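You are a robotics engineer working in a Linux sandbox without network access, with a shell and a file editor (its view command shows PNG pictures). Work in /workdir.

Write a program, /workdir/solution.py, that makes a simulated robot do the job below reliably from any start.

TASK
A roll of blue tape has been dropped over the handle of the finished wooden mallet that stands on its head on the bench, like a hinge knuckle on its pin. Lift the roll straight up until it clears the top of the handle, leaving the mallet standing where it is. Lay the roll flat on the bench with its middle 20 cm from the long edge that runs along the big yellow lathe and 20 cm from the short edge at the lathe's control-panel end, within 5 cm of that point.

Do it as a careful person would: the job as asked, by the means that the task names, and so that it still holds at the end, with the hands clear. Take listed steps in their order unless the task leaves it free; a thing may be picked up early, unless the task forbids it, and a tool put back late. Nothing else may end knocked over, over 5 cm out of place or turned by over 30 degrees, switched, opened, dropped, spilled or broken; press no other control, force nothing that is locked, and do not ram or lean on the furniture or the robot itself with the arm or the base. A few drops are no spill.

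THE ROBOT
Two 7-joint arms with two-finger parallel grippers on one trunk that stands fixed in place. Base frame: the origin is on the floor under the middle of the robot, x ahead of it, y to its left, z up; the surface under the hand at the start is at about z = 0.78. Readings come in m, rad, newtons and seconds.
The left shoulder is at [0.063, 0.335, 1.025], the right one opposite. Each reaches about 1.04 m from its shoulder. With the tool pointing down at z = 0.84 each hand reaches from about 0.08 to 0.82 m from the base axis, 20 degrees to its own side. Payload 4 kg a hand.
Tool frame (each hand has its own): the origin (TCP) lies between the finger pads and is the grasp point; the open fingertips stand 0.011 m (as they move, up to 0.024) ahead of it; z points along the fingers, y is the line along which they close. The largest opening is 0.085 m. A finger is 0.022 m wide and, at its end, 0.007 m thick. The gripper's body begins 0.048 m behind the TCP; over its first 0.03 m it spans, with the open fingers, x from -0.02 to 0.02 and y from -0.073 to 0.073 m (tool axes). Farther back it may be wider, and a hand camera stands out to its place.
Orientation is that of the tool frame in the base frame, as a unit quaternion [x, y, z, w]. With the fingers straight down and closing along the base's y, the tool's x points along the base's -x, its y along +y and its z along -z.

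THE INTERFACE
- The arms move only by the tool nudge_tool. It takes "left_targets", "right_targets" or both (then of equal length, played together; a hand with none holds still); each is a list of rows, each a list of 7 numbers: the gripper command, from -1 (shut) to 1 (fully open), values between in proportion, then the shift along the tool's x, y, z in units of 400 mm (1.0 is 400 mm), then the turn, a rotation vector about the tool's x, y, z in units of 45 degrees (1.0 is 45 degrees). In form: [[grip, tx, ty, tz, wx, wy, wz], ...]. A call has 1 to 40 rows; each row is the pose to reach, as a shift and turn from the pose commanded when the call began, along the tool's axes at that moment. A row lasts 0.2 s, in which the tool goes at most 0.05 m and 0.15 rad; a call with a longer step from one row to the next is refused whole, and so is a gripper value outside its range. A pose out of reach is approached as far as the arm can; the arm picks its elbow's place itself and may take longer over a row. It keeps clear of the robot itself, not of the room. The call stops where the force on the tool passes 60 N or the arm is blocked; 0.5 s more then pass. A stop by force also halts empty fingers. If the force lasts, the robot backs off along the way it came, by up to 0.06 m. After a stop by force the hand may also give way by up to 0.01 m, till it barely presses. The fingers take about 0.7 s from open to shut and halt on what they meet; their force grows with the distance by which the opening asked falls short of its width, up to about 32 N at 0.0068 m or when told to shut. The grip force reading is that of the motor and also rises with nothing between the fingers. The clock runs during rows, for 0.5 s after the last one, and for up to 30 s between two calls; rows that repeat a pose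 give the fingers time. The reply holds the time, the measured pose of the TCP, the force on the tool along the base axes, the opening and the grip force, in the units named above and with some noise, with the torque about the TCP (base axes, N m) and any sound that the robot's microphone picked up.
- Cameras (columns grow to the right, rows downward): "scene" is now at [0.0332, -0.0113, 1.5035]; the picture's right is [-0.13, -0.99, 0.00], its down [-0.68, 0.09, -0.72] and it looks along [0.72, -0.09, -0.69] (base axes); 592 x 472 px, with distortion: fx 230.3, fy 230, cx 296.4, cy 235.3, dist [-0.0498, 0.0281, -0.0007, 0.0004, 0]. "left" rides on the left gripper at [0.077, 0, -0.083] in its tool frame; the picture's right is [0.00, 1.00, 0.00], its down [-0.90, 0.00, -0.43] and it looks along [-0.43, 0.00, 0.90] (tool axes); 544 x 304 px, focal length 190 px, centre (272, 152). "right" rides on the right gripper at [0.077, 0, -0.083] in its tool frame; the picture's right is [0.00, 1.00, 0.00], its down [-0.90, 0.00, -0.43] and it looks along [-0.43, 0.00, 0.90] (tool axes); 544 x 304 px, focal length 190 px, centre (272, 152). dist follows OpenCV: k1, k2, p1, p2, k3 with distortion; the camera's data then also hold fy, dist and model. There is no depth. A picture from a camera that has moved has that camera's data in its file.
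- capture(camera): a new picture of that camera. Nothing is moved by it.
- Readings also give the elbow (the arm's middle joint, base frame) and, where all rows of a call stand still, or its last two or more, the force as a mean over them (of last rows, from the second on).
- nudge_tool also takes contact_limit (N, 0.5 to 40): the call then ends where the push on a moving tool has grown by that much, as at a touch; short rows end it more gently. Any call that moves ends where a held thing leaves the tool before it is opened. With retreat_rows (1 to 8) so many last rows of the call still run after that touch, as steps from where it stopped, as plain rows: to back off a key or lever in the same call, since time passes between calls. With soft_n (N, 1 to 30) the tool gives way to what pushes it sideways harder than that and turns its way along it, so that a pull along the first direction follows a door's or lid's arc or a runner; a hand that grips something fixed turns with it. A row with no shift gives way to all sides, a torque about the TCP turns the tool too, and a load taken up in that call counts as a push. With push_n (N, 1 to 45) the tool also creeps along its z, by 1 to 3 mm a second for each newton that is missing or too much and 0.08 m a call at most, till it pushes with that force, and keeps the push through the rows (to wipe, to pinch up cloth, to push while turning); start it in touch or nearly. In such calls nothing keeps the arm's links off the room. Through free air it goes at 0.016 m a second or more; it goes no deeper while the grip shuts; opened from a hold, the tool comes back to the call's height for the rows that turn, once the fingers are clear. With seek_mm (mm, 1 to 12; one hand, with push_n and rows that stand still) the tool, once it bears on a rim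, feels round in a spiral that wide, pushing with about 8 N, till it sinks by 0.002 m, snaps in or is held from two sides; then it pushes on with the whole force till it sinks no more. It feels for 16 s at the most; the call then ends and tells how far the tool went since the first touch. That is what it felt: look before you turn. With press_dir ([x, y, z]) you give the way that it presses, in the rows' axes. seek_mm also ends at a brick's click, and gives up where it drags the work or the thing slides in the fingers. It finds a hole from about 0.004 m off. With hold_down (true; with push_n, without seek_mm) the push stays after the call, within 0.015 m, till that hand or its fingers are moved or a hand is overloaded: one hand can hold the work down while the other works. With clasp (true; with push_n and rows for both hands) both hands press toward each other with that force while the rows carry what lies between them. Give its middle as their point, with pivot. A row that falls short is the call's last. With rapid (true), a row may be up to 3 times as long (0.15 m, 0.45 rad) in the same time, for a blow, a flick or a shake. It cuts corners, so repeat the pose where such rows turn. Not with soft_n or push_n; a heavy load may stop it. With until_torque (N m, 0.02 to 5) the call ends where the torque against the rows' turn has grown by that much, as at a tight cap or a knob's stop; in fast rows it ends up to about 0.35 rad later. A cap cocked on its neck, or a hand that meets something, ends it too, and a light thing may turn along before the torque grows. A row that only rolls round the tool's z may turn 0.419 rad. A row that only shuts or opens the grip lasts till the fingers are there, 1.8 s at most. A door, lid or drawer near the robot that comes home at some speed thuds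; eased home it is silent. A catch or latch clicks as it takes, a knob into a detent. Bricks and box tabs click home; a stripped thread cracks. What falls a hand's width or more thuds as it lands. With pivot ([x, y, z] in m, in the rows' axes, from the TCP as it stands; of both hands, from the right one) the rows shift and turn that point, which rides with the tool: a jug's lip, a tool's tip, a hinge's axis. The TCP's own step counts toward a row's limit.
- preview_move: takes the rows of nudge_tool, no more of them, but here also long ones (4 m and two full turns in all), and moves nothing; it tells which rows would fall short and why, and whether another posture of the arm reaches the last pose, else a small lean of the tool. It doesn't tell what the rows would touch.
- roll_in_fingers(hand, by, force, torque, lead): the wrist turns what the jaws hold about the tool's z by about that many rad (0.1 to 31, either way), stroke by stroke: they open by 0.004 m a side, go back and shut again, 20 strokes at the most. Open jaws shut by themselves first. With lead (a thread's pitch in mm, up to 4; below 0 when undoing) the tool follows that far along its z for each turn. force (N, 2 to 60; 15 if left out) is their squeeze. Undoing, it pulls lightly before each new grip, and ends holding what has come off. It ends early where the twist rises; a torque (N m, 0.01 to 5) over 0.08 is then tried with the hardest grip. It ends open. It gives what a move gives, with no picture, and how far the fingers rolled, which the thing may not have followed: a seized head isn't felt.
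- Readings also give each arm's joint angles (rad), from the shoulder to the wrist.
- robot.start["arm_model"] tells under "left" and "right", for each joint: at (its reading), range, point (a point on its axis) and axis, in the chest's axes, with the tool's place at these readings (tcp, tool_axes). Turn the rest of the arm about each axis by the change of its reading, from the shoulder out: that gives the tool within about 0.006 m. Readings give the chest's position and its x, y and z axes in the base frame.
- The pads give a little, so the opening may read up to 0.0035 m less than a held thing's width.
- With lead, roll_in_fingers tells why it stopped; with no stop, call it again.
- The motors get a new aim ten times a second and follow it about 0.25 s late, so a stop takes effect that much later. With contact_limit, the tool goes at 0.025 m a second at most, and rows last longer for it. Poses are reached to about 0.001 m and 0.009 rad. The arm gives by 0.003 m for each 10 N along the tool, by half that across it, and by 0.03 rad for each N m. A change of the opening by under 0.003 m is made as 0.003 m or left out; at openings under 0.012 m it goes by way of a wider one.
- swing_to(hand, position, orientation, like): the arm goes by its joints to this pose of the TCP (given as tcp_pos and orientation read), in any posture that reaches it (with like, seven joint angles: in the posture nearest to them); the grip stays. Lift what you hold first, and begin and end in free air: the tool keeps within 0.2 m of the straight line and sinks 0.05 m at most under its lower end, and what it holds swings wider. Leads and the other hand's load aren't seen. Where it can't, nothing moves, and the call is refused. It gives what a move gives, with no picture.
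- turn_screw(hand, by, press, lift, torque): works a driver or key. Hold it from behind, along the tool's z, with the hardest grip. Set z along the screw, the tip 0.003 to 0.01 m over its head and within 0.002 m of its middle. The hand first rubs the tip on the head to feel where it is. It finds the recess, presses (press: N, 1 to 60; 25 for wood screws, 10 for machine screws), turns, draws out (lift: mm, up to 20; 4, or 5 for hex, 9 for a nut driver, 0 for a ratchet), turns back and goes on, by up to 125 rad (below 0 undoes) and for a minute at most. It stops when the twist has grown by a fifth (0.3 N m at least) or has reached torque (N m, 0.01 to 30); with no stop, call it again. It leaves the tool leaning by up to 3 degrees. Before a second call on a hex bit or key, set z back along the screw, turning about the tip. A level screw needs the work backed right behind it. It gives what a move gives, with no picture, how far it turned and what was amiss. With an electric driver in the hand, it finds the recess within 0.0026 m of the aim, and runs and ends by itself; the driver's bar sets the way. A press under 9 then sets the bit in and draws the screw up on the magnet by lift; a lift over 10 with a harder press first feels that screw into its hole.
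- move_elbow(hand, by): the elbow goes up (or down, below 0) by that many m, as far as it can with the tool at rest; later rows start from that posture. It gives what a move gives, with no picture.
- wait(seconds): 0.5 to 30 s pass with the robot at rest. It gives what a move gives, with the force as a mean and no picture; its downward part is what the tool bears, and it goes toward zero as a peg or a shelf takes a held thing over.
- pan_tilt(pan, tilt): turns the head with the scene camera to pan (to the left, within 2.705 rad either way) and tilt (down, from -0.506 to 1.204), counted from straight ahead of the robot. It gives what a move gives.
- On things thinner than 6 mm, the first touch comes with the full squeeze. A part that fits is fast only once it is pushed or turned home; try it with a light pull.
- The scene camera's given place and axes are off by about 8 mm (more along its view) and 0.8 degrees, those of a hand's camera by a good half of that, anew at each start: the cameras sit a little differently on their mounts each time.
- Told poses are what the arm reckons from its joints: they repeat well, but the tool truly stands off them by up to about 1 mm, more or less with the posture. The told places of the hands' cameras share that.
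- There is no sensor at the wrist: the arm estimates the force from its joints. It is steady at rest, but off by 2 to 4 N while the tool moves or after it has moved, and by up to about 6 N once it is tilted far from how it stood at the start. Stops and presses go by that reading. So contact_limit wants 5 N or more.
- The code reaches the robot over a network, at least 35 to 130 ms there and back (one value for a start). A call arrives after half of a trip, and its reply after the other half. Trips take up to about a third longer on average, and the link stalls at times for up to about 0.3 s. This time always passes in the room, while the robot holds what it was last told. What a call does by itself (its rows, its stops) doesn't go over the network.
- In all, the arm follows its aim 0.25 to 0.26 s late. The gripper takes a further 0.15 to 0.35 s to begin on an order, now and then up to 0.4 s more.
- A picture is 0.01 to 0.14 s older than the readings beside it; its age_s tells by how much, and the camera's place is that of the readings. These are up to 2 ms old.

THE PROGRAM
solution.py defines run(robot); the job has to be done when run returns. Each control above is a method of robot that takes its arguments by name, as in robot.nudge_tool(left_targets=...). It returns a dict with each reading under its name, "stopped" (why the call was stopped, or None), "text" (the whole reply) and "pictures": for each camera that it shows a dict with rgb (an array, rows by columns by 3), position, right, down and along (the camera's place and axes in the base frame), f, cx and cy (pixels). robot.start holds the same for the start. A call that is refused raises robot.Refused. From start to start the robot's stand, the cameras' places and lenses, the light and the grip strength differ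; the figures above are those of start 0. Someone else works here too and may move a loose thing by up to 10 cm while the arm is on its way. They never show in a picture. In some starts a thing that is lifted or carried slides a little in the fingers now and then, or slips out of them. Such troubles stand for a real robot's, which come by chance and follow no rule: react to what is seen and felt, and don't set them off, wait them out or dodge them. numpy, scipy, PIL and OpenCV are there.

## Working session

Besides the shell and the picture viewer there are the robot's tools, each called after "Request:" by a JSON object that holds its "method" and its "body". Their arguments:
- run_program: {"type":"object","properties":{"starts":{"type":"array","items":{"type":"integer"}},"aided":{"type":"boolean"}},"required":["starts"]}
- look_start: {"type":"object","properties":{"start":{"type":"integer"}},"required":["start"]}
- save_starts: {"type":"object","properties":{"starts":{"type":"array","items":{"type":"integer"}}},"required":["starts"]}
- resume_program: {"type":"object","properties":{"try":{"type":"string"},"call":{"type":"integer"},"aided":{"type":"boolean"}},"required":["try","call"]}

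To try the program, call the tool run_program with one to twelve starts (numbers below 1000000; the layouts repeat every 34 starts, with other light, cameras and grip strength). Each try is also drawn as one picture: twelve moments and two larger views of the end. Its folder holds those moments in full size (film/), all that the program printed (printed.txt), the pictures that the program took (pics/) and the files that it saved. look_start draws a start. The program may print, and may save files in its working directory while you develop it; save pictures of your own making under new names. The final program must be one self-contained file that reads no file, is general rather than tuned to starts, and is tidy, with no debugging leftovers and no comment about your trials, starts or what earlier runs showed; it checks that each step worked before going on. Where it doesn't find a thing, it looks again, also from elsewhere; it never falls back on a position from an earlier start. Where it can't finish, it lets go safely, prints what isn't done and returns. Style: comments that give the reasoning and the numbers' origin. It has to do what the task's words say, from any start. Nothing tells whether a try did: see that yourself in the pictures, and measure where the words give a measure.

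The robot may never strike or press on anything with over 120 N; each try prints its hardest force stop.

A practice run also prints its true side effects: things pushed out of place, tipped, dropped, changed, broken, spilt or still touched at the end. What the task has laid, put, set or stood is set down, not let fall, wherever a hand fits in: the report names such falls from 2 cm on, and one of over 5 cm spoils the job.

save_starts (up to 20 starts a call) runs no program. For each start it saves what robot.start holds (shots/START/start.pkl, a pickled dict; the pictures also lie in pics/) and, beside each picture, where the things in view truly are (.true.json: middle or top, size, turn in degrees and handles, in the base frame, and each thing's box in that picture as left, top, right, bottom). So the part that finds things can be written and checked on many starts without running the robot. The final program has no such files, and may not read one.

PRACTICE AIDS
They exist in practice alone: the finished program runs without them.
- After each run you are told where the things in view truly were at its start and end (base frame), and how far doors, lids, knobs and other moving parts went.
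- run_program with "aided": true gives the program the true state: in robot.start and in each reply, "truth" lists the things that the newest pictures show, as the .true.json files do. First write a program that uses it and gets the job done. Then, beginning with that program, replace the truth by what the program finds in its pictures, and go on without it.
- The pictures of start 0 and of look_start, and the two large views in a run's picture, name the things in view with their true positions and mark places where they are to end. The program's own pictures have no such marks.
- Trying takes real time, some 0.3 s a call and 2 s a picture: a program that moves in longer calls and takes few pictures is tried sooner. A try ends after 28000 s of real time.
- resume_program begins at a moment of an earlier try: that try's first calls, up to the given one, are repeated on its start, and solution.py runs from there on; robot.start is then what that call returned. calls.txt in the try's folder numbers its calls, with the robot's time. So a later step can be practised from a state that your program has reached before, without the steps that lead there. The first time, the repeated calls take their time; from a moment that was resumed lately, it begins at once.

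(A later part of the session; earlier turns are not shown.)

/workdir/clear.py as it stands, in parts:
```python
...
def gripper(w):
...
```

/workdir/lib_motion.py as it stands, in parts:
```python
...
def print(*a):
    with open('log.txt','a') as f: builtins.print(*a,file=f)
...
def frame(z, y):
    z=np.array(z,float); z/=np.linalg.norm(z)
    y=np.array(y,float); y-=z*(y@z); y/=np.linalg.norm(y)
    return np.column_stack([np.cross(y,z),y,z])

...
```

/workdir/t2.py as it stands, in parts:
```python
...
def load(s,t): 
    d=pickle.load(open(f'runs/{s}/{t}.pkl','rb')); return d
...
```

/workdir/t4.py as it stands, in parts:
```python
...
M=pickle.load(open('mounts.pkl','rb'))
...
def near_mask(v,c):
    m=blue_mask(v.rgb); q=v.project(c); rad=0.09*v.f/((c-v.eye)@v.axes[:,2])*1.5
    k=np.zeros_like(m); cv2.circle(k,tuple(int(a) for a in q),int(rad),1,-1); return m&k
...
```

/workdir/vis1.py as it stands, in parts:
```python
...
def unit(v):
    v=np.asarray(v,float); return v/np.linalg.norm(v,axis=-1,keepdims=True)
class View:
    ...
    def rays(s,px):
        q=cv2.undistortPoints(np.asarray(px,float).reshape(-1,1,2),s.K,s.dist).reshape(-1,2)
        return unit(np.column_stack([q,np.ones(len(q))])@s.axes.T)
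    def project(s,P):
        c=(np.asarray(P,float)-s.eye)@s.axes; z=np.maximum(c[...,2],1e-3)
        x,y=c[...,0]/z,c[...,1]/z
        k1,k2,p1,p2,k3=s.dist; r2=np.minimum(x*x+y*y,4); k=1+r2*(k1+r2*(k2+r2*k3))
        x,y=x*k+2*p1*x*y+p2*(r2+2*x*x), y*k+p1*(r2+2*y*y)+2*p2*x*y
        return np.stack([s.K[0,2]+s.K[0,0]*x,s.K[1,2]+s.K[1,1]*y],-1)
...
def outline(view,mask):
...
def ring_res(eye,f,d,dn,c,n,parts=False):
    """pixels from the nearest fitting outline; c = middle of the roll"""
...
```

View /workdir/pics/z0.png

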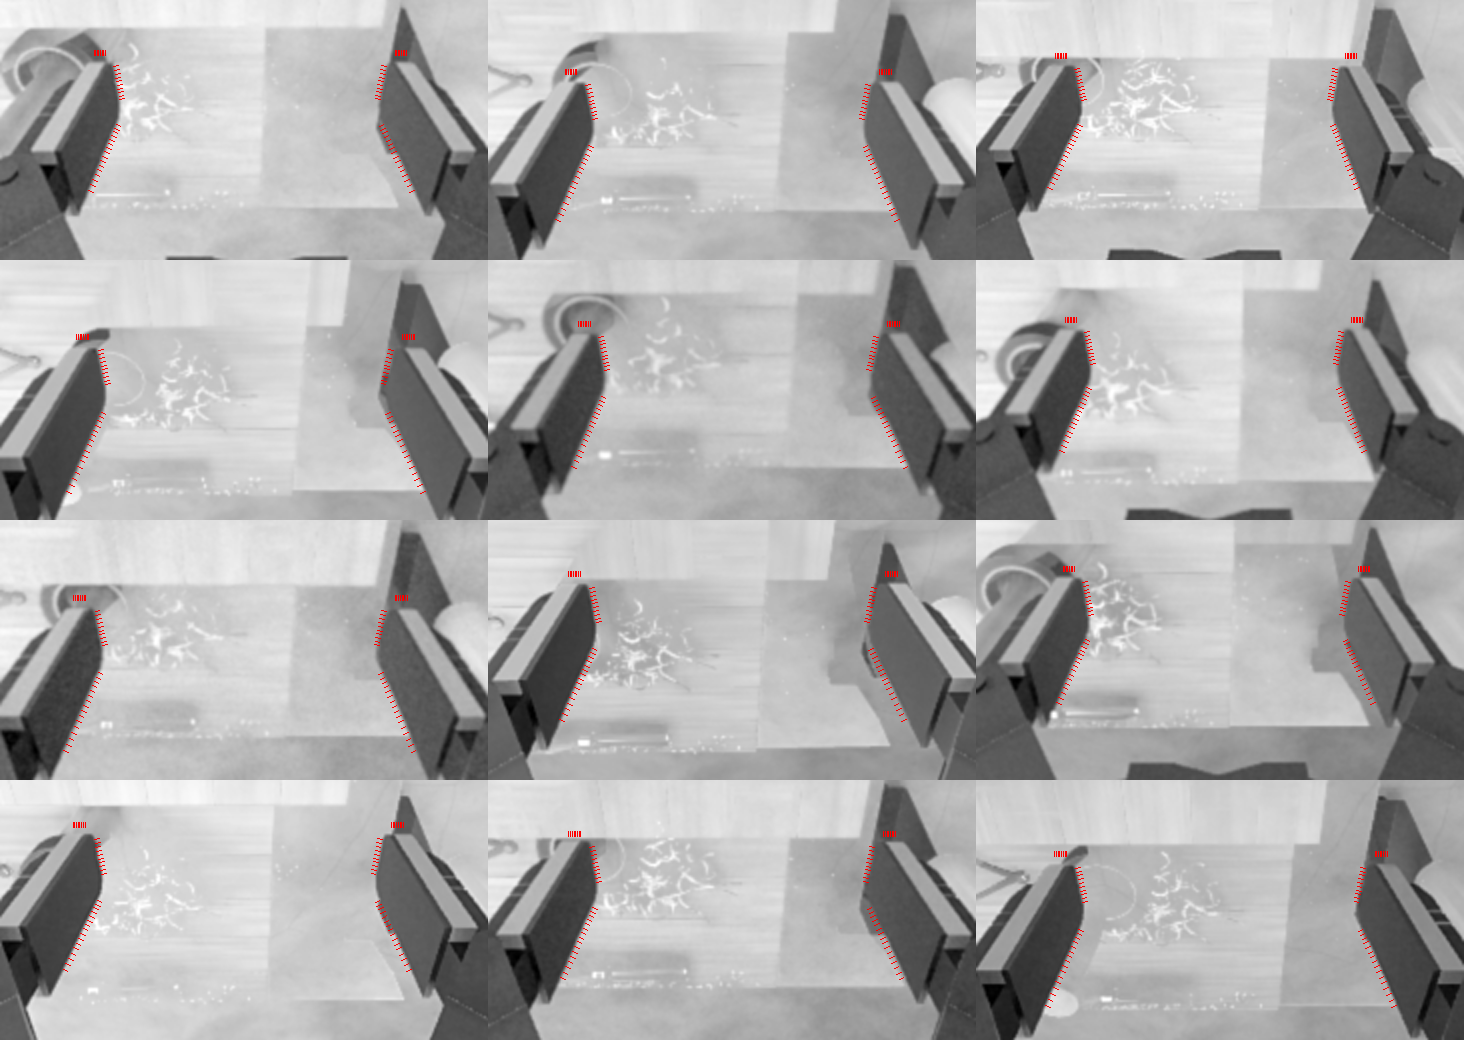

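```bash
cd /workdir; cat > t5.py <<'E'
from t4 import *
def circle(c,n,r,dz):
    a=unit(np.cross(n,[1,0.1,0])); b=np.cross(n,a); t=np.linspace(0,6.283,90)[:,None]
    return c+n*dz+r*(a*np.cos(t)+b*np.sin(t))
rows=[]
for s in(2,9):
  row=[]
  for t in('far','near'):
    d=pickle.load(open(f'runs/007_start{s}/{t}.pkl','rb')); v=View(d['pic']); x=M[s]
    v.eye=v.eye+v.axes@x[:3]; v.axes=v.axes@Rotation.from_rotvec(x[3:6]).as_matrix()
    c=np.array([x for x in d['truth'] if x['name'][:4]=='mask'][0]['centre']); c[2]=0.9105
    px,n=outline(v,near_mask(v,c)); a,b=v.rays(px),v.rays(px+n)
    f=lambda x:ring_res(v.eye,v.f,a,b,x[:3],unit([x[3],x[4],1]))
    x=np.r_[c,0,0]
    for sc in(0.5,):
        r=least_squares(f,x,loss='cauchy',f_scale=sc,x_scale=[.01]*3+[.2]*2); x=r.x
        print(s,t,sc,np.round((x[:3]-c)*1e3,1),np.round(np.degrees(x[3:]),1),r.cost,np.mean(abs(f(x))<1))
    k=5; x0,y0=130,120
    im=cv2.resize(v.rgb[y0:280,x0:300,::-1],None,fx=k,fy=k,interpolation=cv2.INTER_CUBIC)
    nn=unit([x[3],x[4],1])
    for r_,dz in((0.056,.0125),(0.056,-.0125),(0.041,.0125)):
        cv2.polylines(im,[((v.project(circle(x[:3],nn,r_,dz))+.5-[x0,y0])*k).astype('i4')],True,(255,255,255),1)
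    for q,e in zip(px,f(x)): cv2.circle(im,tuple(((q+.5-[x0,y0])*k).astype(int)),2,(0,255,0) if abs(e)<1 else (0,0,255),-1)
    row.append(im)
  rows.append(np.hstack(row))
cv2.imwrite('pics/z0.png',cv2.resize(np.vstack(rows),None,fx=.75,fy=.75,interpolation=cv2.INTER_AREA))
E
python t5.py
```

```text
2 far 0.5 [ 0.2  0.1 -1.2] [ 0.6 -0.8] 44.0603030869208 0.6795366795366795
2 near 0.5 [ 0.2 -0.3 -1. ] [-0.3 -0.3] 90.44101847034398 0.6943699731903485
9 far 0.5 [ 0.4  0.  -1.4] [-1.3 -0.6] 45.99288735369199 0.6856060606060606
9 near 0.5 [ 0.4 -0.1 -0.8] [-0.3  0.3] 96.9501859444457 0.6948717948717948
```

View /workdir/pics/z0.png

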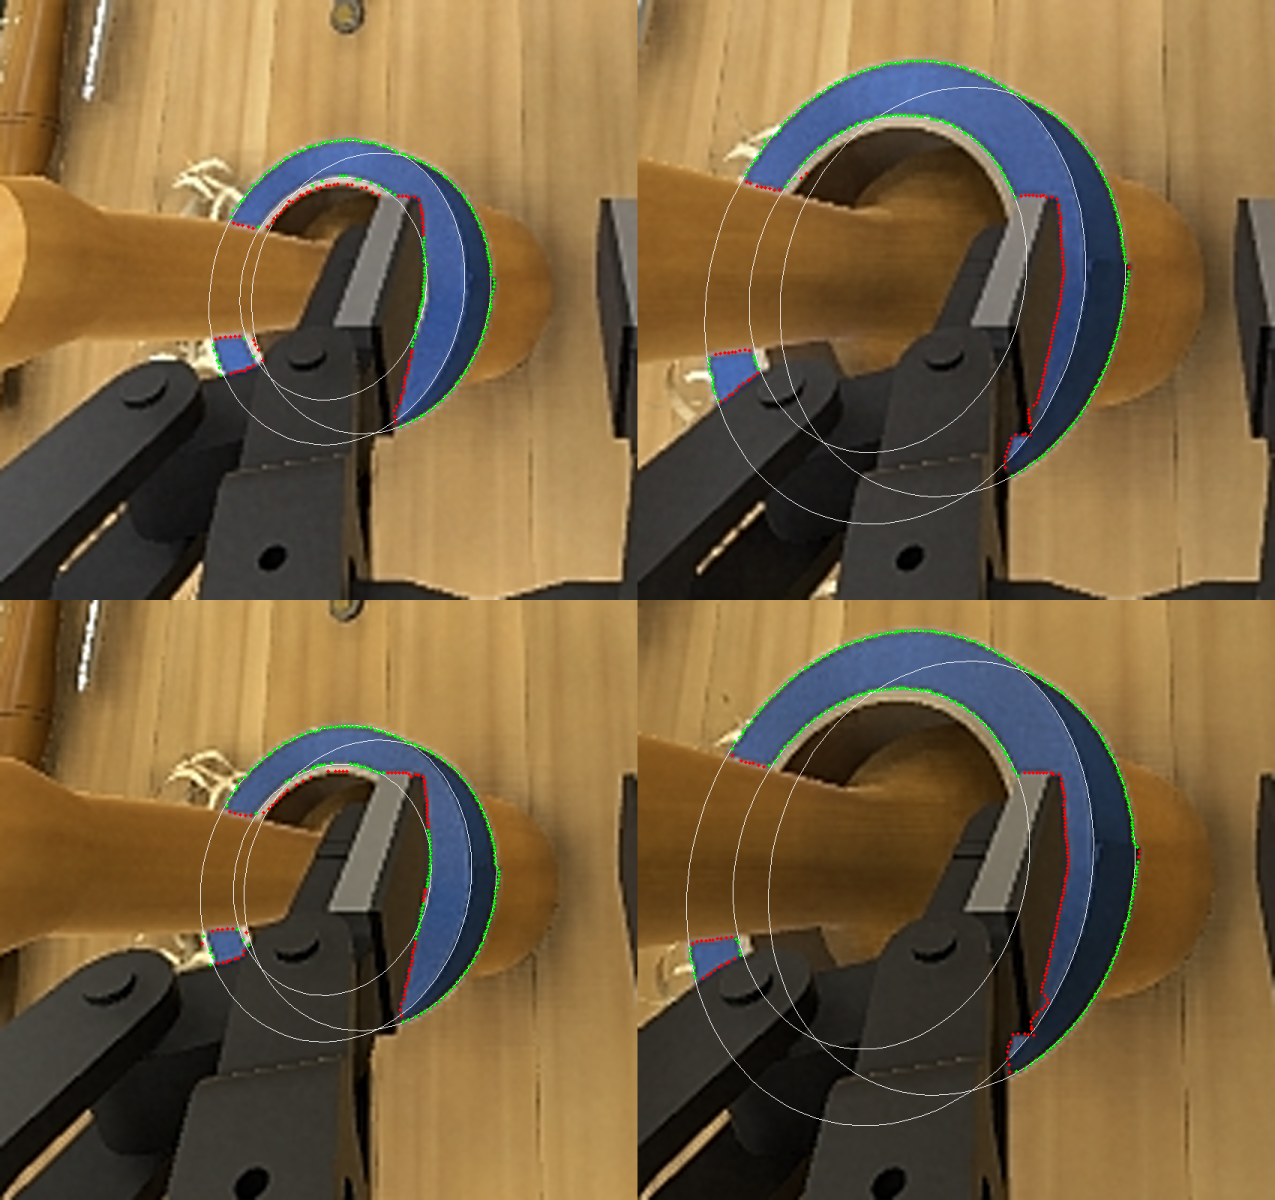

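```bash
cd /workdir; mkdir -p src; cat > src/a_head.py <<'E'
"""Lift the roll of blue tape off the mallet's handle and lay it flat at its place on the bench.

The roll is wider than the jaws open, so it is taken by its wall, with one finger in the hole.
The program works in rounds: look where the roll is, and unless it lies at its place, take it
there. A roll that has slipped from the fingers is thus simply found and taken again.
Lengths are in metres and in the base frame unless said otherwise.
"""
from collections import namedtuple
from itertools import product

import cv2
import numpy as np
from scipy.ndimage import map_coordinates
from scipy.optimize import least_squares, minimize
from scipy.spatial.transform import Rotation

UP = np.array([0.0, 0.0, 1.0])

# From the task: the bench's height, the roll's distance from both edges, and the tolerance.
BENCH_Z = 0.78
FROM_EDGES = 0.20
TOLERANCE = 0.05

# The roll as measured: outer radius, radius of the hole, radius at which the blue tape begins
# on the card core, and height.
ROLL_R, HOLE_R, BLUE_R, ROLL_H = 0.056, 0.038, 0.041, 0.025

# The mallet's outline as measured, (height above the bench, radius): head, shoulder, handle, knob.
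MALLET = np.array([(0.0, 0.047), (0.112, 0.042), (0.118, 0.038), (0.123, 0.030), (0.130, 0.021),
                   (0.140, 0.0175), (0.160, 0.016), (0.230, 0.017), (0.260, 0.020), (0.281, 0.020)])
MALLET_TOP = BENCH_Z + MALLET[-1, 0]
# The roll sits on the round shoulder like a ball joint, whose centre lies this far under its middle.
SEAT_DEPTH = 0.0355

# From the robot's description: the widest opening, and a hand camera's place and its axes
# (columns: right, down, along) in the tool frame.
FULL_OPENING = 0.0853
CAMERA_PLACE = np.array([0.077, 0.0, -0.083])
CAMERA_AXES = np.column_stack([(0, 1, 0), (-0.9028, 0, -0.43), (-0.43, 0, 0.9028)])

Pose = namedtuple("Pose", "place axes")      # of a tool; the columns of axes are its x, y and z
Roll = namedtuple("Roll", "middle axis")
Corner = namedtuple("Corner", "point across along")   # across and along: the edges' outward normals


class NotDone(Exception):
    """The job cannot be finished; the message says why."""


def unit(vectors):
    vectors = np.asarray(vectors, float)
    return vectors / (np.linalg.norm(vectors, axis=-1, keepdims=True) + 1e-12)


def turn(rotation_vector):
    return Rotation.from_rotvec(rotation_vector).as_matrix()


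def turn_onto(a, b):
    """The least rotation that takes the unit vector a to b."""
    return turn(unit(np.cross(a, b)) * angle_between(a, b))


def angle_between(a, b):
    return np.arccos(np.clip(np.dot(a, b), -1, 1))


def circle(middle, axis, radius, count=36):
    angles = np.linspace(0, 2 * np.pi, count, endpoint=False)
    flat = np.column_stack([np.cos(angles), np.sin(angles), np.zeros(count)])
    return middle + radius * flat @ turn_onto(UP, axis).T


# ------------------------------------------------------------------------------ the hand's shape

def fingertip(opening):
    """How far the fingertips stand ahead of the TCP: they swing on links 57.5 mm long."""
    return np.sqrt(0.0575 ** 2 - (opening / 2 - 0.0057) ** 2) - 0.033


def finger_parts(opening):
    """Pad, finger back and links of both fingers, in the tool frame.

    Each part is an outline in (y, z) with its half width in x, as measured on the gripper.
    """
    y, z = opening / 2, fingertip(opening)
    parts = [([(y, z), (y + 0.0075, z), (y + 0.0075, z - 0.0375), (y, z - 0.0375)], 0.011),
             ([(y + 0.007, z - 0.006), (y + 0.013, z - 0.006), (y + 0.031, z - 0.046),
               (y + 0.031, z - 0.055), (y + 0.003, z - 0.05)], 0.008),
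             ([(y + 0.002, z - 0.039), (y + 0.015, z - 0.039), (0.021, -0.082), (0.005, -0.082)], 0.0195),
             ([(y + 0.031, z - 0.046), (0.069, -0.07), (0.062, -0.08), (y + 0.015, z - 0.05)], 0.0135)]
    return [(np.array(outline) * (side, 1), half) for outline, half in parts for side in (-1, 1)]


def prism(outline, half, steps=1):
    """Points on the edges of a part, with so many steps along each side of its outline."""
    ends = np.roll(outline, -1, axis=0)
    rim = np.vstack([np.linspace(a, b, steps, endpoint=False) for a, b in zip(outline, ends)])
    return np.vstack([np.column_stack([np.full(len(rim), x), rim]) for x in (-half, 0, half)])
E
cat > src/b_vision.py <<'E'


# ---------------------------------------------------------------------------------------- seeing

def sample(image, pixels):
    return map_coordinates(image, [pixels[..., 1], pixels[..., 0]], order=1, mode="nearest")


class View:
    """A picture with its camera's geometry. `hidden` marks what the camera's own hand covers."""

    def __init__(self, picture):
        self.rgb = np.ascontiguousarray(picture["rgb"])
        self.eye = np.array(picture["position"], float)
        self.axes = np.column_stack([picture["right"], picture["down"], picture["along"]])
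        self.focal = picture["f"]
        # The camera's data count from a pixel's corner, OpenCV from its centre.
        self.matrix = np.array([[picture["f"], 0, picture["cx"] - 0.5],
                                [0, picture.get("fy", picture["f"]), picture["cy"] - 0.5], [0, 0, 1]])
        self.distortion = np.array(picture.get("dist", np.zeros(5)), float)
        self.hidden = np.zeros(self.rgb.shape[:2], np.uint8)

    def mount(self, tool, camera_place, opening):
        """Tie the view to the hand that carries the camera, and mark that hand's fingers."""
        self.eye, self.axes = tool.place + tool.axes @ camera_place, tool.axes @ CAMERA_AXES
        for outline, half in finger_parts(opening):
            corners = self.project(tool.place + prism(outline, half) @ tool.axes.T)
            cv2.fillConvexPoly(self.hidden, cv2.convexHull(np.round(corners).astype(np.int32)), 1)
        self.hidden = cv2.dilate(self.hidden, np.ones((7, 7), np.uint8))
        return self

    def rays(self, pixels):
        flat = cv2.undistortPoints(np.reshape(pixels, (-1, 1, 2)).astype(float), self.matrix, self.distortion)
        return unit(np.column_stack([flat[:, 0], np.ones(len(flat))]) @ self.axes.T)

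    def project(self, points):
        local = (points - self.eye) @ self.axes
        # What lies behind or beside the camera is sent far outside the picture.
        flat = np.clip(local[..., :2] / np.maximum(local[..., 2:], 1e-3), -9, 9)
        # The lens's tangential terms shift a point by under half a pixel and are left out.
        squared = np.minimum((flat ** 2).sum(-1, keepdims=True), 4)
        flat = flat * (1 + self.distortion[0] * squared + self.distortion[1] * squared ** 2)
        return flat * self.matrix[[0, 1], [0, 1]] + self.matrix[:2, 2]

    def shows(self, pixels, border=3):
        """Which of these pixels lie in the picture and clear of the fingers."""
        size = np.array(self.hidden.shape[::-1])
        inside = np.all((pixels >= border) & (pixels <= size - 1 - border), axis=-1)
        return inside & (sample(self.hidden.astype(np.float32), pixels) < 0.5)


def find_camera_place(views):
    """Where a hand's camera truly sits in the tool frame, from pictures with the fingers wide open.

    The mount may be off by more than the finger's room beside the handle. So the outline of the
    pads, whose place is known, is fitted to the pictures. Taking each pixel's brightest red puts
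    the dark pads before the lightest background that any picture had.
    """
    red = np.max([view.rgb[..., 0] for view in views], axis=0).astype(np.float32)
    red = np.log(cv2.GaussianBlur(red, (0, 0), 0.6) + 40)
    y, z = FULL_OPENING / 2, fingertip(FULL_OPENING)
    # Per pad: the end of its near side (the corner is bevelled), its tip, and its far side.
    edges = [((0.011, y + 0.0055, z - BEVEL), (0.011, y + 0.002, z - BEVEL), 10),
             ((0.005, y, z), (-0.005, y, z), 10),
             ((-0.011, y, z - 0.007), (-0.011, y, z - 0.03), 16)]
    points, ahead = [], []
    for (start, end, count), side in product(edges, (-1, 1)):
        line = np.linspace(start, end, count) * (1, side, 1)
        points.append(line)
        ahead.append(line + side * (line[1] - line[0]))
    points, ahead = np.vstack(points), np.vstack(ahead)

    def pixels(of, eyes):
        local = (of - eyes[..., None, :]) @ CAMERA_AXES
        return local[..., :2] / local[..., 2:] * views[0].focal + views[0].matrix[:2, 2]

    outward = unit(pixels(ahead, CAMERA_PLACE) - pixels(points, CAMERA_PLACE))[:, ::-1] * (-1, 1)

    def contrast(shifts_mm, span):
        on = pixels(points, CAMERA_PLACE + shifts_mm @ CAMERA_AXES.T / 1000)
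        return (sample(red, on + span * outward) - sample(red, on - span * outward)).mean(-1)

    # The search spans three times the mount's stated error, and more along the view.
    shifts = np.mgrid[-14:15, -14:15, -24:25:2].reshape(3, -1).T
    start = shifts[np.argmax(contrast(shifts, 1.5))]
    fit = minimize(lambda shift: -contrast(shift, 1.0), start, method="Nelder-Mead",
                   options={"initial_simplex": start + np.vstack([np.zeros(3), np.eye(3)]), "xatol": 0.02})
    return CAMERA_PLACE + CAMERA_AXES @ fit.x / 1000, -fit.fun


def blue_mask(rgb):
    """Blue tape, lit or in shade. The margins keep out grey things under a bluish light."""
    red, green, blue = cv2.split(cv2.GaussianBlur(rgb, (0, 0), 0.7).astype(np.float32))
    return ((blue - red > 0.17 * (blue + red + 25)) & (blue > 1.12 * green + 3)).astype(np.uint8)


def blue_outline(view, mask):
    """Points on the edge of a blue patch, to a fraction of a pixel, and their outward normals."""
    contours, _ = cv2.findContours(mask, cv2.RETR_LIST, cv2.CHAIN_APPROX_NONE)
    pixels = np.vstack(contours)[:, 0].astype(float)
    pixels = pixels[view.shows(pixels)]
    pixels = pixels[::1 + len(pixels) // 250]
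    down, right = np.gradient(cv2.GaussianBlur(mask.astype(np.float32), (0, 0), 1.5))
    normals = -unit(np.column_stack([sample(right, pixels), sample(down, pixels)]))
    # The edge lies where blue minus red has fallen halfway from its inner to its outer value.
    steps = np.arange(-2.5, 3.6, 0.25)
    blueness = view.rgb[..., 2].astype(np.float32) - view.rgb[..., 0]
    profiles = sample(blueness, pixels[:, None] + steps[:, None] * normals[:, None])
    inner, outer = profiles[:, :3].mean(1, keepdims=True), profiles[:, -3:].mean(1, keepdims=True)
    share = np.clip(0.5 + 3 * ((profiles - outer) / np.maximum(inner - outer, 1) - 0.5), 0, 1)
    return pixels + (steps[0] + 0.25 * (share.sum(1, keepdims=True) - 0.5)) * normals, normals


def outline_misfit(view, rays, rays_outside, roll):
    """By how many pixels each edge point misses the roll's outer outline or the blue's inner rim."""
    eye = view.eye - roll.middle
    axis = roll.axis * np.sign(eye @ roll.axis)
    height = eye @ axis

    def beyond_blue(directions):
        descent = directions @ axis
        drift = (directions - np.outer(descent, axis)) / np.maximum(-descent, 0.01)[:, None]
        on_face = eye - height * axis + drift * (height - ROLL_H / 2)
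        depth = np.clip(-(on_face * drift).sum(1) / ((drift ** 2).sum(1) + 1e-12), 0, ROLL_H)
        nearest = on_face + depth[:, None] * drift
        return np.array([np.linalg.norm(nearest, axis=1) - ROLL_R, BLUE_R - np.linalg.norm(on_face, axis=1)])

    here = beyond_blue(rays)
    per_pixel = beyond_blue(rays_outside) - here
    misfit = here / np.maximum(per_pixel, 0.4 * np.linalg.norm(eye) / view.focal)
    misfit[per_pixel <= 0] = 30     # an edge that faces the wrong way is not that outline
    return np.where(abs(misfit[0]) < abs(misfit[1]), misfit[0], misfit[1])


def fit_roll(view, mask, guess=None):
    """The roll that best explains a blue patch, and how well it does (0 to 1)."""
    pixels, normals = blue_outline(view, mask)
    if len(pixels) < 25:
        return None, 0.0
    rays, rays_outside = view.rays(pixels), view.rays(pixels + normals)

    def refine(start, scales):
        across = turn_onto(UP, start.axis)[:, :2]

        def moved(change):
            return Roll(start.middle + change[:3], unit(start.axis + across @ change[3:]))

        change = np.zeros(5)
        for scale in scales:    # edges further off than this, as along the handle, hardly count
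            change = least_squares(lambda c: outline_misfit(view, rays, rays_outside, moved(c)), change,
                                   loss="arctan", f_scale=scale, x_scale=[0.01] * 3 + [0.2] * 2,
                                   ftol=1e-4, max_nfev=20).x
        roll = moved(change)
        explained = np.mean(np.exp(-outline_misfit(view, rays, rays_outside, roll) ** 2 / 2))
        return roll, explained

    # The patch's apparent size gives the distance. The first guess is flat, further ones lean.
    sight = unit(rays.max(0) + rays.min(0))
    spread = np.arccos(np.clip(rays @ sight, -1, 1)).max()
    middle = view.eye + sight * ROLL_R / np.sin(spread)
    leaning = list(circle(0.87 * UP, UP, 0.5, 4)) + list(circle(0.3 * UP, UP, 0.95, 6))
    starts = ([guess] if guess else []) + [Roll(middle, unit(axis)) for axis in [UP] + leaning]
    best, quality = None, 0.0
    for start in starts:
        roll, explained = refine(start, (6, 2, 0.8))
        if explained > quality + 0.03:
            best, quality = roll, explained
        if quality > 0.8:
            break
    if best is None:
        return None, 0.0
    # The face turned to the camera has to be blue, too, wherever the fingers leave it in sight.
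    toward = best.axis * np.sign((view.eye - best.middle) @ best.axis)
    face = view.project(circle(best.middle + toward * ROLL_H / 2, toward, (ROLL_R + BLUE_R) / 2))
    face = face[view.shows(face)]
    if len(face) < 12 or sample(mask.astype(np.float32), face).mean() < 0.5:
        return None, 0.0
    return Roll(best.middle, best.axis * np.sign(best.axis[2])), quality


def find_roll(view, guess=None):
    """The roll in this view, or None. Other blue things fail by their shape or their height."""
    mask = blue_mask(view.rgb)
    mask[cv2.erode(view.hidden, np.ones((7, 7), np.uint8)) > 0] = 0
    count, labels, stats, centres = cv2.connectedComponentsWithStats(mask)
    areas, spans = stats[:, cv2.CC_STAT_AREA], stats[:, 2:4].max(1)
    left = [i for i in np.argsort(-areas) if i > 0 and areas[i] >= 12][:8]
    while left:
        # The handle and the fingers cut the ring into pieces: take the largest with its neighbours.
        pieces = [i for i in left if np.linalg.norm(centres[i] - centres[left[0]]) < 1.3 * spans[left[0]]]
        left = [i for i in left if i not in pieces]
        roll, quality = fit_roll(view, np.isin(labels, pieces).astype(np.uint8), guess)
        if quality > 0.55 and BENCH_Z - 0.08 < roll.middle[2] < MALLET_TOP + 0.2:
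            find_roll.quality = quality
            return roll
    return None
E
cat > tv.py <<'E'
import pickle,time,sys,glob,os
BEVEL=0.0047
exec(open('src/a_head.py').read()); exec(open('src/b_vision.py').read())
np.set_printoptions(precision=2,suppress=True,linewidth=170)
def toolof(L,h='left'): return Pose(np.array(L[h+'_tcp_pos']),Rotation.from_quat(L[h+'_orientation']).as_matrix())
def cal(s):
    st=pickle.load(open(f'shots/{s}/start.pkl','rb'))
    return find_camera_place([View(st['pictures']['left']),View(pickle.load(open(f'runs/007_start{s}/cal_open.pkl','rb'))['pic'])])
def get(run,t,e):
    d=pickle.load(open(f'runs/{run}/{t}.pkl','rb')); L=d['last']
    T=[x for x in d['truth'] if x['name'][:4]=='mask']
    return View(d['pic']).mount(toolof(L),e,L['left_width']),(T[0] if T else None)
E
cat > t6.py <<'E'
from tv import *
import tv
for bev in(0.004,0.005):
    tv.BEVEL=bev; E=[]
    for s in range(12):
        t0=time.time(); e,sc=cal(s); row=[sc]; t1=time.time()
        for t in('near','far','cal_open'):
            v,T=get(f'007_start{s}',t,e); r=find_roll(v); c=np.array(T['centre']); c[2]=0.9105
            row+=list((r.middle-c)*1e3)+list(np.degrees(r.axis[:2]))+[find_roll.quality]
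        E.append(row)
    E=np.array(E); print(bev,t1-t0,(time.time()-t1)/3); print(E.mean(0)); print(E.std(0))
print(E)
ims=[]
for t in('cal_open','near','up2'):
    v,T=get('007_start11',t,e); im=v.rgb[...,::-1].copy(); cs,_=cv2.findContours(v.hidden,cv2.RETR_LIST,cv2.CHAIN_APPROX_NONE); cv2.drawContours(im,cs,-1,(0,0,255),1); ims.append(im)
cv2.imwrite('pics/z0.png',np.hstack(ims))
E
python t6.py
```

```text
0.004 0.4713404178619385 0.05017805099487305
[ 0.38  0.86 -0.38 -1.54 -0.66 -1.56  0.9   1.09 -0.24 -1.26 -0.8  -3.04  0.94  0.94  0.6  -2.41 -2.86 -0.86  0.91]
[0.06 0.76 0.92 1.12 0.48 1.2  0.03 1.16 1.2  1.59 0.6  2.05 0.02 1.12 1.69 1.29 1.41 0.61 0.03]
0.005 0.5050265789031982 0.07194224993387859
[ 0.4   0.81 -0.39 -1.44 -0.64 -1.61  0.9   1.13 -0.27 -1.39 -0.79 -2.88  0.94  0.93  0.56 -2.39 -2.86 -0.86  0.91]
[0.05 0.74 0.83 0.69 0.47 1.32 0.03 1.16 1.16 1.28 0.64 1.64 0.02 1.1  1.69 1.19 1.41 0.61 0.03]
[[ 0.4  -0.09 -1.64 -2.73 -0.52 -0.51  0.9  -0.03 -0.67 -0.97  0.27 -2.59  0.95  0.63 -0.75 -2.3  -3.3  -0.63  0.92]
 [ 0.4   1.46 -0.61 -1.36 -0.66 -1.34  0.89  1.88 -0.86 -2.89 -1.37 -2.45  0.95  1.09  1.07 -2.61 -2.83 -0.65  0.9 ]
 [ 0.48 -0.61 -0.31 -2.29 -0.28 -1.02  0.94 -0.46 -0.24 -2.78 -0.93 -1.81  0.95 -0.9  -0.07 -2.78 -1.56 -1.05  0.94]
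 [ 0.39  1.36  0.42 -1.71 -0.42 -1.24  0.9   1.4   1.52 -0.68 -0.65 -3.02  0.95  1.39  2.77 -2.86 -1.72 -1.62  0.92]
 [ 0.34  1.19  0.71 -1.81 -0.27 -4.17  0.87  1.17  1.3  -2.63  0.09 -5.2   0.92  0.18  2.87 -4.94 -4.88 -0.92  0.87]
 [ 0.37  1.94 -1.41 -1.55 -0.8  -4.39  0.82  1.52 -0.91 -0.8  -0.29 -6.94  0.88  1.85  0.26 -4.13 -5.24 -0.    0.84]
 [ 0.37  1.06  0.87 -1.22 -0.84 -2.36  0.88  1.45  0.99 -1.65 -1.53 -3.66  0.93  0.58  1.78 -1.84 -3.4  -1.96  0.91]
 [ 0.36  0.54 -1.23 -1.11 -1.44 -0.38  0.9   2.32 -1.44 -1.66 -1.74 -1.28  0.95  2.15 -0.4  -1.06 -2.18 -0.94  0.93]
 [ 0.33  1.09 -0.55 -0.76 -1.21 -1.9   0.9   2.98 -1.5  -1.47 -1.46 -2.35  0.93  2.14 -2.38 -1.57 -4.34 -0.08  0.91]
 [ 0.47  0.11 -1.06 -1.39 -0.04 -0.53  0.94 -0.22 -2.08 -2.17 -0.84 -0.66  0.95 -0.23 -0.67 -2.16 -1.19  0.04  0.93]
 [ 0.36  1.5  -0.51  0.11 -1.24 -0.67  0.91  2.29 -0.4   2.06 -0.87 -2.43  0.95  2.7  -0.9  -0.36 -3.07 -1.34  0.93]
 [ 0.48  0.16  0.61 -1.4   0.09 -0.84  0.91 -0.73  1.02 -1.   -0.11 -2.13  0.95 -0.46  3.17 -2.07 -0.63 -1.15  0.93]]
```

View /workdir/pics/z0.png

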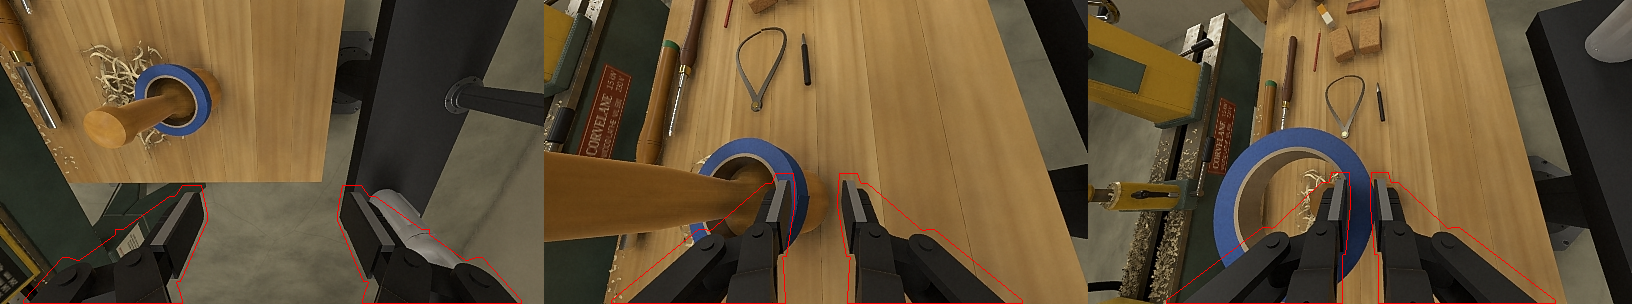

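```bash
cd /workdir; sed -i 's/z - BEVEL/z - 0.005/g' src/b_vision.py; cat > src/c_corner.py <<'E'


def find_corner(view, on_bench):
    """The bench's corner by the lathe's control panel, or None. on_bench is any point of the top.

    The lathe stands along the side of the bench that is opposite the robot, with its control panel
    at the robot's left. So this is the corner where an edge facing ahead meets one facing left.
    The picture is redrawn as a plan of the bench's top, and both edges are fitted at once.
    """
    cell = 0.004
    plan = np.mgrid[-0.4:0.8:cell, -0.6:0.6:cell].transpose(1, 2, 0)
    pixels = view.project(np.dstack([plan + on_bench[:2], np.full(plan.shape[:2], BENCH_Z)]))
    seen = view.shows(pixels)
    nearby = seen & (np.linalg.norm(plan, axis=-1) < 0.2)
    if nearby.sum() < 500:
        return None
    # Wood is much redder than the floor and the lathe's bed. Both tests are relative to the wood
    # in this picture, for the sake of colour casts: one holds in glare, the other in shade.
    red, _, blue = cv2.split(cv2.remap(cv2.GaussianBlur(view.rgb, (0, 0), 0.8), pixels.astype(np.float32),
                                       None, cv2.INTER_LINEAR).astype(np.float32))
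    excess, ratio = red - blue, np.log((red + 10) / (blue + 10))
    wood = seen & ((excess > 0.65 * np.median(excess[nearby]))
                   | ((ratio > np.median(ratio[nearby]) - 0.25) & (red > 0.4 * np.median(red[nearby]))))
    wood = cv2.morphologyEx(wood.astype(np.uint8), cv2.MORPH_OPEN, np.ones((3, 3), np.uint8))
    _, labels = cv2.connectedComponents(wood, connectivity=4)
    top = (labels > 0) & np.isin(labels, labels[nearby])
    # An edge is where the top ends in plain sight, not at the picture's border or behind a finger.
    slope = np.dstack(np.gradient(cv2.GaussianBlur(top.astype(np.float32), (0, 0), 2)))
    edge = top & (cv2.erode(top.astype(np.uint8), np.ones((3, 3), np.uint8)) == 0)
    edge &= cv2.erode(seen.astype(np.uint8), np.ones((7, 7), np.uint8)) > 0
    points, outward = plan[edge], -unit(slope[edge])
    places = np.arange(0.0, 0.8, cell / 2)

    def best_line(normal):
        """The length of the longest edge with this normal, and its place."""
        offsets = np.sort(points[outward @ normal > 0.85] @ normal)
        lengths = cell * (np.searchsorted(offsets, places + cell) - np.searchsorted(offsets, places - cell))
        # A tool or a shadow on the bench makes an edge as well, but has wood just beyond it.
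        body = np.sort(plan[::2, ::2][top[::2, ::2]] @ normal)
        beyond = np.searchsorted(body, places + 0.06) - np.searchsorted(body, places + 0.015)
        lengths = lengths - (2 * cell) ** 2 * beyond / 0.045
        return lengths.max(), places[np.argmax(lengths)]

    fits = []
    for angle in np.radians(np.arange(-25, 25.1, 0.5)):
        across, along = np.array([np.cos(angle), np.sin(angle)]), np.array([-np.sin(angle), np.cos(angle)])
        (far_length, far), (end_length, end) = best_line(across), best_line(along)
        fits.append((far_length + end_length, min(far_length, end_length), far * across + end * along, across, along))
    _, shorter, point, across, along = max(fits, key=lambda fit: fit[0])
    if shorter < 0.12:
        return None
    find_corner.dbg = (top, shorter)
    return Corner(np.append(point + on_bench[:2], BENCH_Z), np.append(across, 0), np.append(along, 0))
E
sed -i "s#exec(open('src/b_vision.py').read())#exec(open('src/b_vision.py').read()); exec(open('src/c_corner.py').read())#" tv.py
cat > t7.py <<'E'
from tv import *
import json
st=pickle.load(open('shots/0/start.pkl','rb'))
for h in('left','right'):
    m=st['arm_model'][h]; print(h,type(m),m if not isinstance(m,dict) else {k:v for k,v in m.items()})
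for s in range(34):
    st=pickle.load(open(f'shots/{s}/start.pkl','rb'))
    T={}
    for h in('scene','left','right'):
        j=json.load(open(f'shots/{s}/pics/000_{h}.true.json')); j=j if isinstance(j,list) else j.get('things',j)
        T.update({x['name'][:4]:x for x in j})
    c=np.array(T['mask']['centre']); corner=c+[0.42,0.245,0]
    txt=''
    for h in('scene','left','right'):
        v=View(st['pictures'][h])
        if h!='scene': v.mount(toolof(st,h),CAMERA_PLACE,0.0853)
        t0=time.time(); r=find_roll(v); t1=time.time(); k=find_corner(v,c)
        txt+=' | %-16s'%(np.round((r.middle-c)*1e3).astype(int) if r else None)+' %-16s'%(str(np.round((k.point-corner)[:2]*1e3).astype(int))+' %.1f %.2f'%(np.degrees(k.across[1]),find_corner.dbg[1]) if k else None)
    print(s,txt,'%.2f %.2f'%(t1-t0,time.time()-t1))
E
python t7.py
```

```text
left <class 'dict'> {'at': [0.50807, 0.06981, -0.06144, 1.34129, 0.00454, 1.73241, 2.57262], 'range': [[-3.05433, 3.05433], [-2.19911, 2.19911], [-3.05433, 3.05433], [0.03491, 2.53073], [-3.05433, 3.05433], [-2.04204, 2.04204], [-3.05433, 3.05433]], 'point': [[0.06, 0.33, -0.1284], [0.0626, 0.3347, 0.0], [0.0786, 0.3331, 0.2099], [0.088, 0.3206, 0.4198], [0.2579, 0.2044, 0.4529], [0.3459, 0.148, 0.4698], [0.3456, 0.148, 0.3023]], 'axis': [[0.0, 0.0, -1.0], [0.4865, 0.8737, 0.0], [0.061, -0.034, 0.9976], [0.5391, 0.8422, -0.0043], [0.8319, -0.5317, 0.1591], [0.5385, 0.8426, 0.0001], [-0.0015, 0.0011, -1.0]], 'slides': [False, False, False, False, False, False, False], 'tcp': [0.3454, 0.1481, 0.1603], 'tool_axes': [[-1.0, -0.0003, 0.0015], [-0.0003, 1.0, 0.0011], [-0.0015, 0.0011, -1.0]]}
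right <class 'dict'> {'at': [0.62361, -0.01361, 0.14434, 1.28945, 0.00192, 1.86541, 2.6625], 'range': [[-3.05433, 3.05433], [-2.19911, 2.19911], [-3.05433, 3.05433], [0.03491, 2.53073], [-3.05433, 3.05433], [-2.04204, 2.04204], [-3.05433, 3.05433]], 'point': [[0.06, -0.33, -0.1284], [0.0631, -0.3344, 0.0], [0.0645, -0.3412, 0.2104], [0.0593, -0.3372, 0.4207], [0.2334, -0.2397, 0.4813], [0.3233, -0.1929, 0.5121], [0.3232, -0.1927, 0.3447]], 'axis': [[0.0, 0.0, 1.0], [-0.5839, 0.8118, 0.0], [0.011, 0.0079, -0.9999], [-0.461, 0.8874, 0.002], [-0.8494, -0.4406, -0.2906], [-0.4605, 0.8877, 0.0001], [-0.0001, -0.0001, 1.0]], 'slides': [False, False, False, False, False, False, False], 'tcp': [0.3232, -0.1927, 0.2026], 'tool_axes': [[-1.0, 0.0006, -0.0001], [0.0006, 1.0, 0.0001], [0.0001, 0.0001, -1.0]]}
0  | [-2  7 -5]       [-4  7] -0.5 0.36 | [  2  -3 -12]    [-10   3] -0.5 0.32 | [  8  -2 -14]    [-6 -1] 0.5 0.40 0.04 0.12
1  | [ -3   9 -14]    [-14  11] -0.5 0.42 | [ 9 -4 -6]       [10  5] 0.0 0.40 | [ 15   5 -10]    [12  9] 0.0 0.34 0.04 0.13
2  | [ 4  0 -1]       [10  3] -0.5 0.41 | [  4  -5 -13]    [-14   1] 0.0 0.36 | [-1  5 -8]       [-20   8] 0.5 0.43 0.05 0.12
3  | [ 4  0 -5]       [-2  3] -0.5 0.36 | [ 9 -2  3]       [26  3] -0.5 0.42 | [-1  5 -6]       [-6  5] 0.0 0.40 0.06 0.13
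4  | [  6 -12 -20]    [-28 -16] -0.5 0.26 | [ 10   0 -10]    [6 9] 0.0 0.40   | [ 8  6 -6]       [ 0 19] 0.5 0.41 0.04 0.14
5  | [-4 -2 -7]       [-18   5] 0.0 0.48 | None             [-6  1] 0.0 0.34 | [ 7 -1 -4]       [4 8] 1.0 0.34   0.04 0.12
6  | [ 0 -1  5]       [6 3] -0.5 0.51  | [ 9 -4  2]       [16  5] 0.0 0.41 | [ 2  3 -4]       [2 5] 0.0 0.45   0.04 0.13
7  | [25  4  9]       [48 17] 0.0 0.34 | None             [-2 -3] 0.0 0.37 | [ 16   5 -18]    [-2  5] 0.0 0.38 0.05 0.12
8  | [ 20 -10 -13]    [ 14 -15] -1.0 0.49 | [  5 -11 -17]    [-14  -5] -0.5 0.30 | None             [12  9] 0.0 0.41 1.07 0.13
9  | [22 11 -3]       [18 19] 0.5 0.40 | None             [-14   5] 0.0 0.23 | [ 6  0 -3]       [14  5] 0.0 0.35 0.04 0.12
10  | [-11  -6  14]    [ 4 -3] -0.5 0.36 | [-2 -5 -2]       [ 0 -5] -0.5 0.36 | [ 13   6 -11]    [6 1] -0.5 0.42  0.06 0.20
11  | [ 6 -8  9]       [26  3] 0.5 0.29 | [6 2 1]          [10 13] 0.5 0.40 | [ 9 -9 -2]       [12 -3] 0.0 0.37 0.03 0.12
12  | [9 1 0]          [12  9] 0.0 0.46 | [  3 -11 -14]    [-10  -5] -0.5 0.32 | [ 14  -1 -11]    [10  1] 0.0 0.39 0.04 0.12
13  | [-6  6  3]       [-2 13] 0.0 0.44 | None             [-2  9] 0.0 0.35 | [-3  6  3]       [-5 20] 1.0 0.36 0.04 0.13
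14  | [ 5  4 -1]       [14  3] -0.5 0.53 | [  6  -3 -11]    [-2  5] 0.0 0.40 | [ 8  3 -2]       [ 8 11] 0.5 0.45 0.06 0.13
15  | [ 13  -8 -16]    [-18 -13] 0.0 0.31 | [ 20  -5 -20]    [-2 -3] -0.5 0.39 | [ 7 -1 -2]       [6 1] 0.0 0.40   0.04 0.13
16  | [-10  -4  13]    [-2 -1] -0.5 0.26 | [ 8  3 -9]       [-2 13] 0.0 0.40 | [ 2 -2  0]       [2 1] 0.0 0.40   0.04 0.13
17  | [ 8 11  6]       [30 17] -0.5 0.58 | [ 22 -11 -34]    [-14  -1] -0.5 0.35 | [  4   1 -12]    [-14   5] 0.5 0.37 0.04 0.13
18  | [ 9 11 -2]       [12 17] 0.0 0.44 | [  6 -16  -4]    [ 6 -9] 0.0 0.35 | [ 5 -2 -6]       [-6  1] 0.0 0.42 0.05 0.13
19  | [ 8  8 -6]       [ 6 11] -0.5 0.35 | None             [ 6 -5] -0.5 0.40 | [ 3  1 -6]       [-10   7] 0.5 0.40 0.06 0.19
20  | [-5  3 -1]       [-10   9] 0.0 0.36 | None             [16  5] 0.0 0.37 | [ 4  0 -9]       [-6  1] 0.0 0.35 0.06 0.19
21  | [-10  11  -9]    [-28  12] -0.5 0.44 | [ 4 -6  0]       [6 3] 0.5 0.38   | [ 2  4 -5]       [2 5] -0.5 0.36  0.05 0.18
22  | [10  6 -7]       [0 3] -0.5 0.39  | [ 0 -6 16]       [26  3] 0.5 0.41 | [ 8  8 -6]       [ 6 13] 0.0 0.39 0.05 0.13
23  | [ 15  -8 -19]    [-14  -5] 0.5 0.43 | None             [ 0 -1] -0.5 0.36 | [ 7 -2 -5]       [6 1] 0.0 0.33   0.03 0.13
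24  | [-1  0 -1]       [-6  5] 0.0 0.44 | [  6 -10  -4]    [ 6 -3] -0.5 0.36 | [  3   0 -14]    [-22  -3] 0.0 0.45 0.04 0.13
25  | [ 12 -11 -12]    [  2 -13] 0.0 0.46 | None             [12  5] 0.0 0.43 | [ 6  1 -6]       [6 1] -0.5 0.38  0.04 0.13
26  | [ 1 -1 -6]       [-2  3] -0.5 0.49 | [11 -6 -4]       [12  5] 0.0 0.38 | [-1 -1  4]       [12  1] 0.0 0.44 0.04 0.14
27  | [ 0  7 -7]       [-6 15] 0.5 0.44 | [ 8  1 -6]       [-2 11] 0.5 0.41 | [ 9  4 -4]       [10  9] 0.0 0.42 0.05 0.13
28  | [-11 -16 -12]    [-34 -16] -0.5 0.54 | [ 10  -6 -16]    [-4 -5] -0.5 0.40 | [ 7 10 -3]       [ 6 21] 0.5 0.40 0.04 0.12
29  | [ 11   9 -18]    [-14   9] 0.0 0.40 | [11 -2 -9]       [2 5] 0.5 0.43   | [11 -1 -8]       [16  7] 0.5 0.37 0.04 0.14
30  | [-13  -9  -7]    [-32  -6] 0.5 0.42 | [13 -4 -5]       [16  5] 0.0 0.40 | [ 5  4 -3]       [6 9] 0.0 0.41   0.04 0.12
31  | [10 -1 -8]       [ 2 -1] -0.5 0.58 | None             [2 1] 0.0 0.38   | [  8  12 -13]    [-12  17] 0.5 0.40 0.04 0.12
32  | [ 15   7 -15]    [-2  5] 0.0 0.51 | [ 7 -6 -3]       [10 -1] -0.5 0.42 | [ 22   5 -21]    [6 1] 0.0 0.39   0.06 0.12
33  | [  5 -13 -11]    [ -4 -18] -1.0 0.50 | [-3 -4  4]       [-2 -3] 0.0 0.39 | [ 8  4 -8]       [-4 13] 0.5 0.39 0.04 0.12
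```

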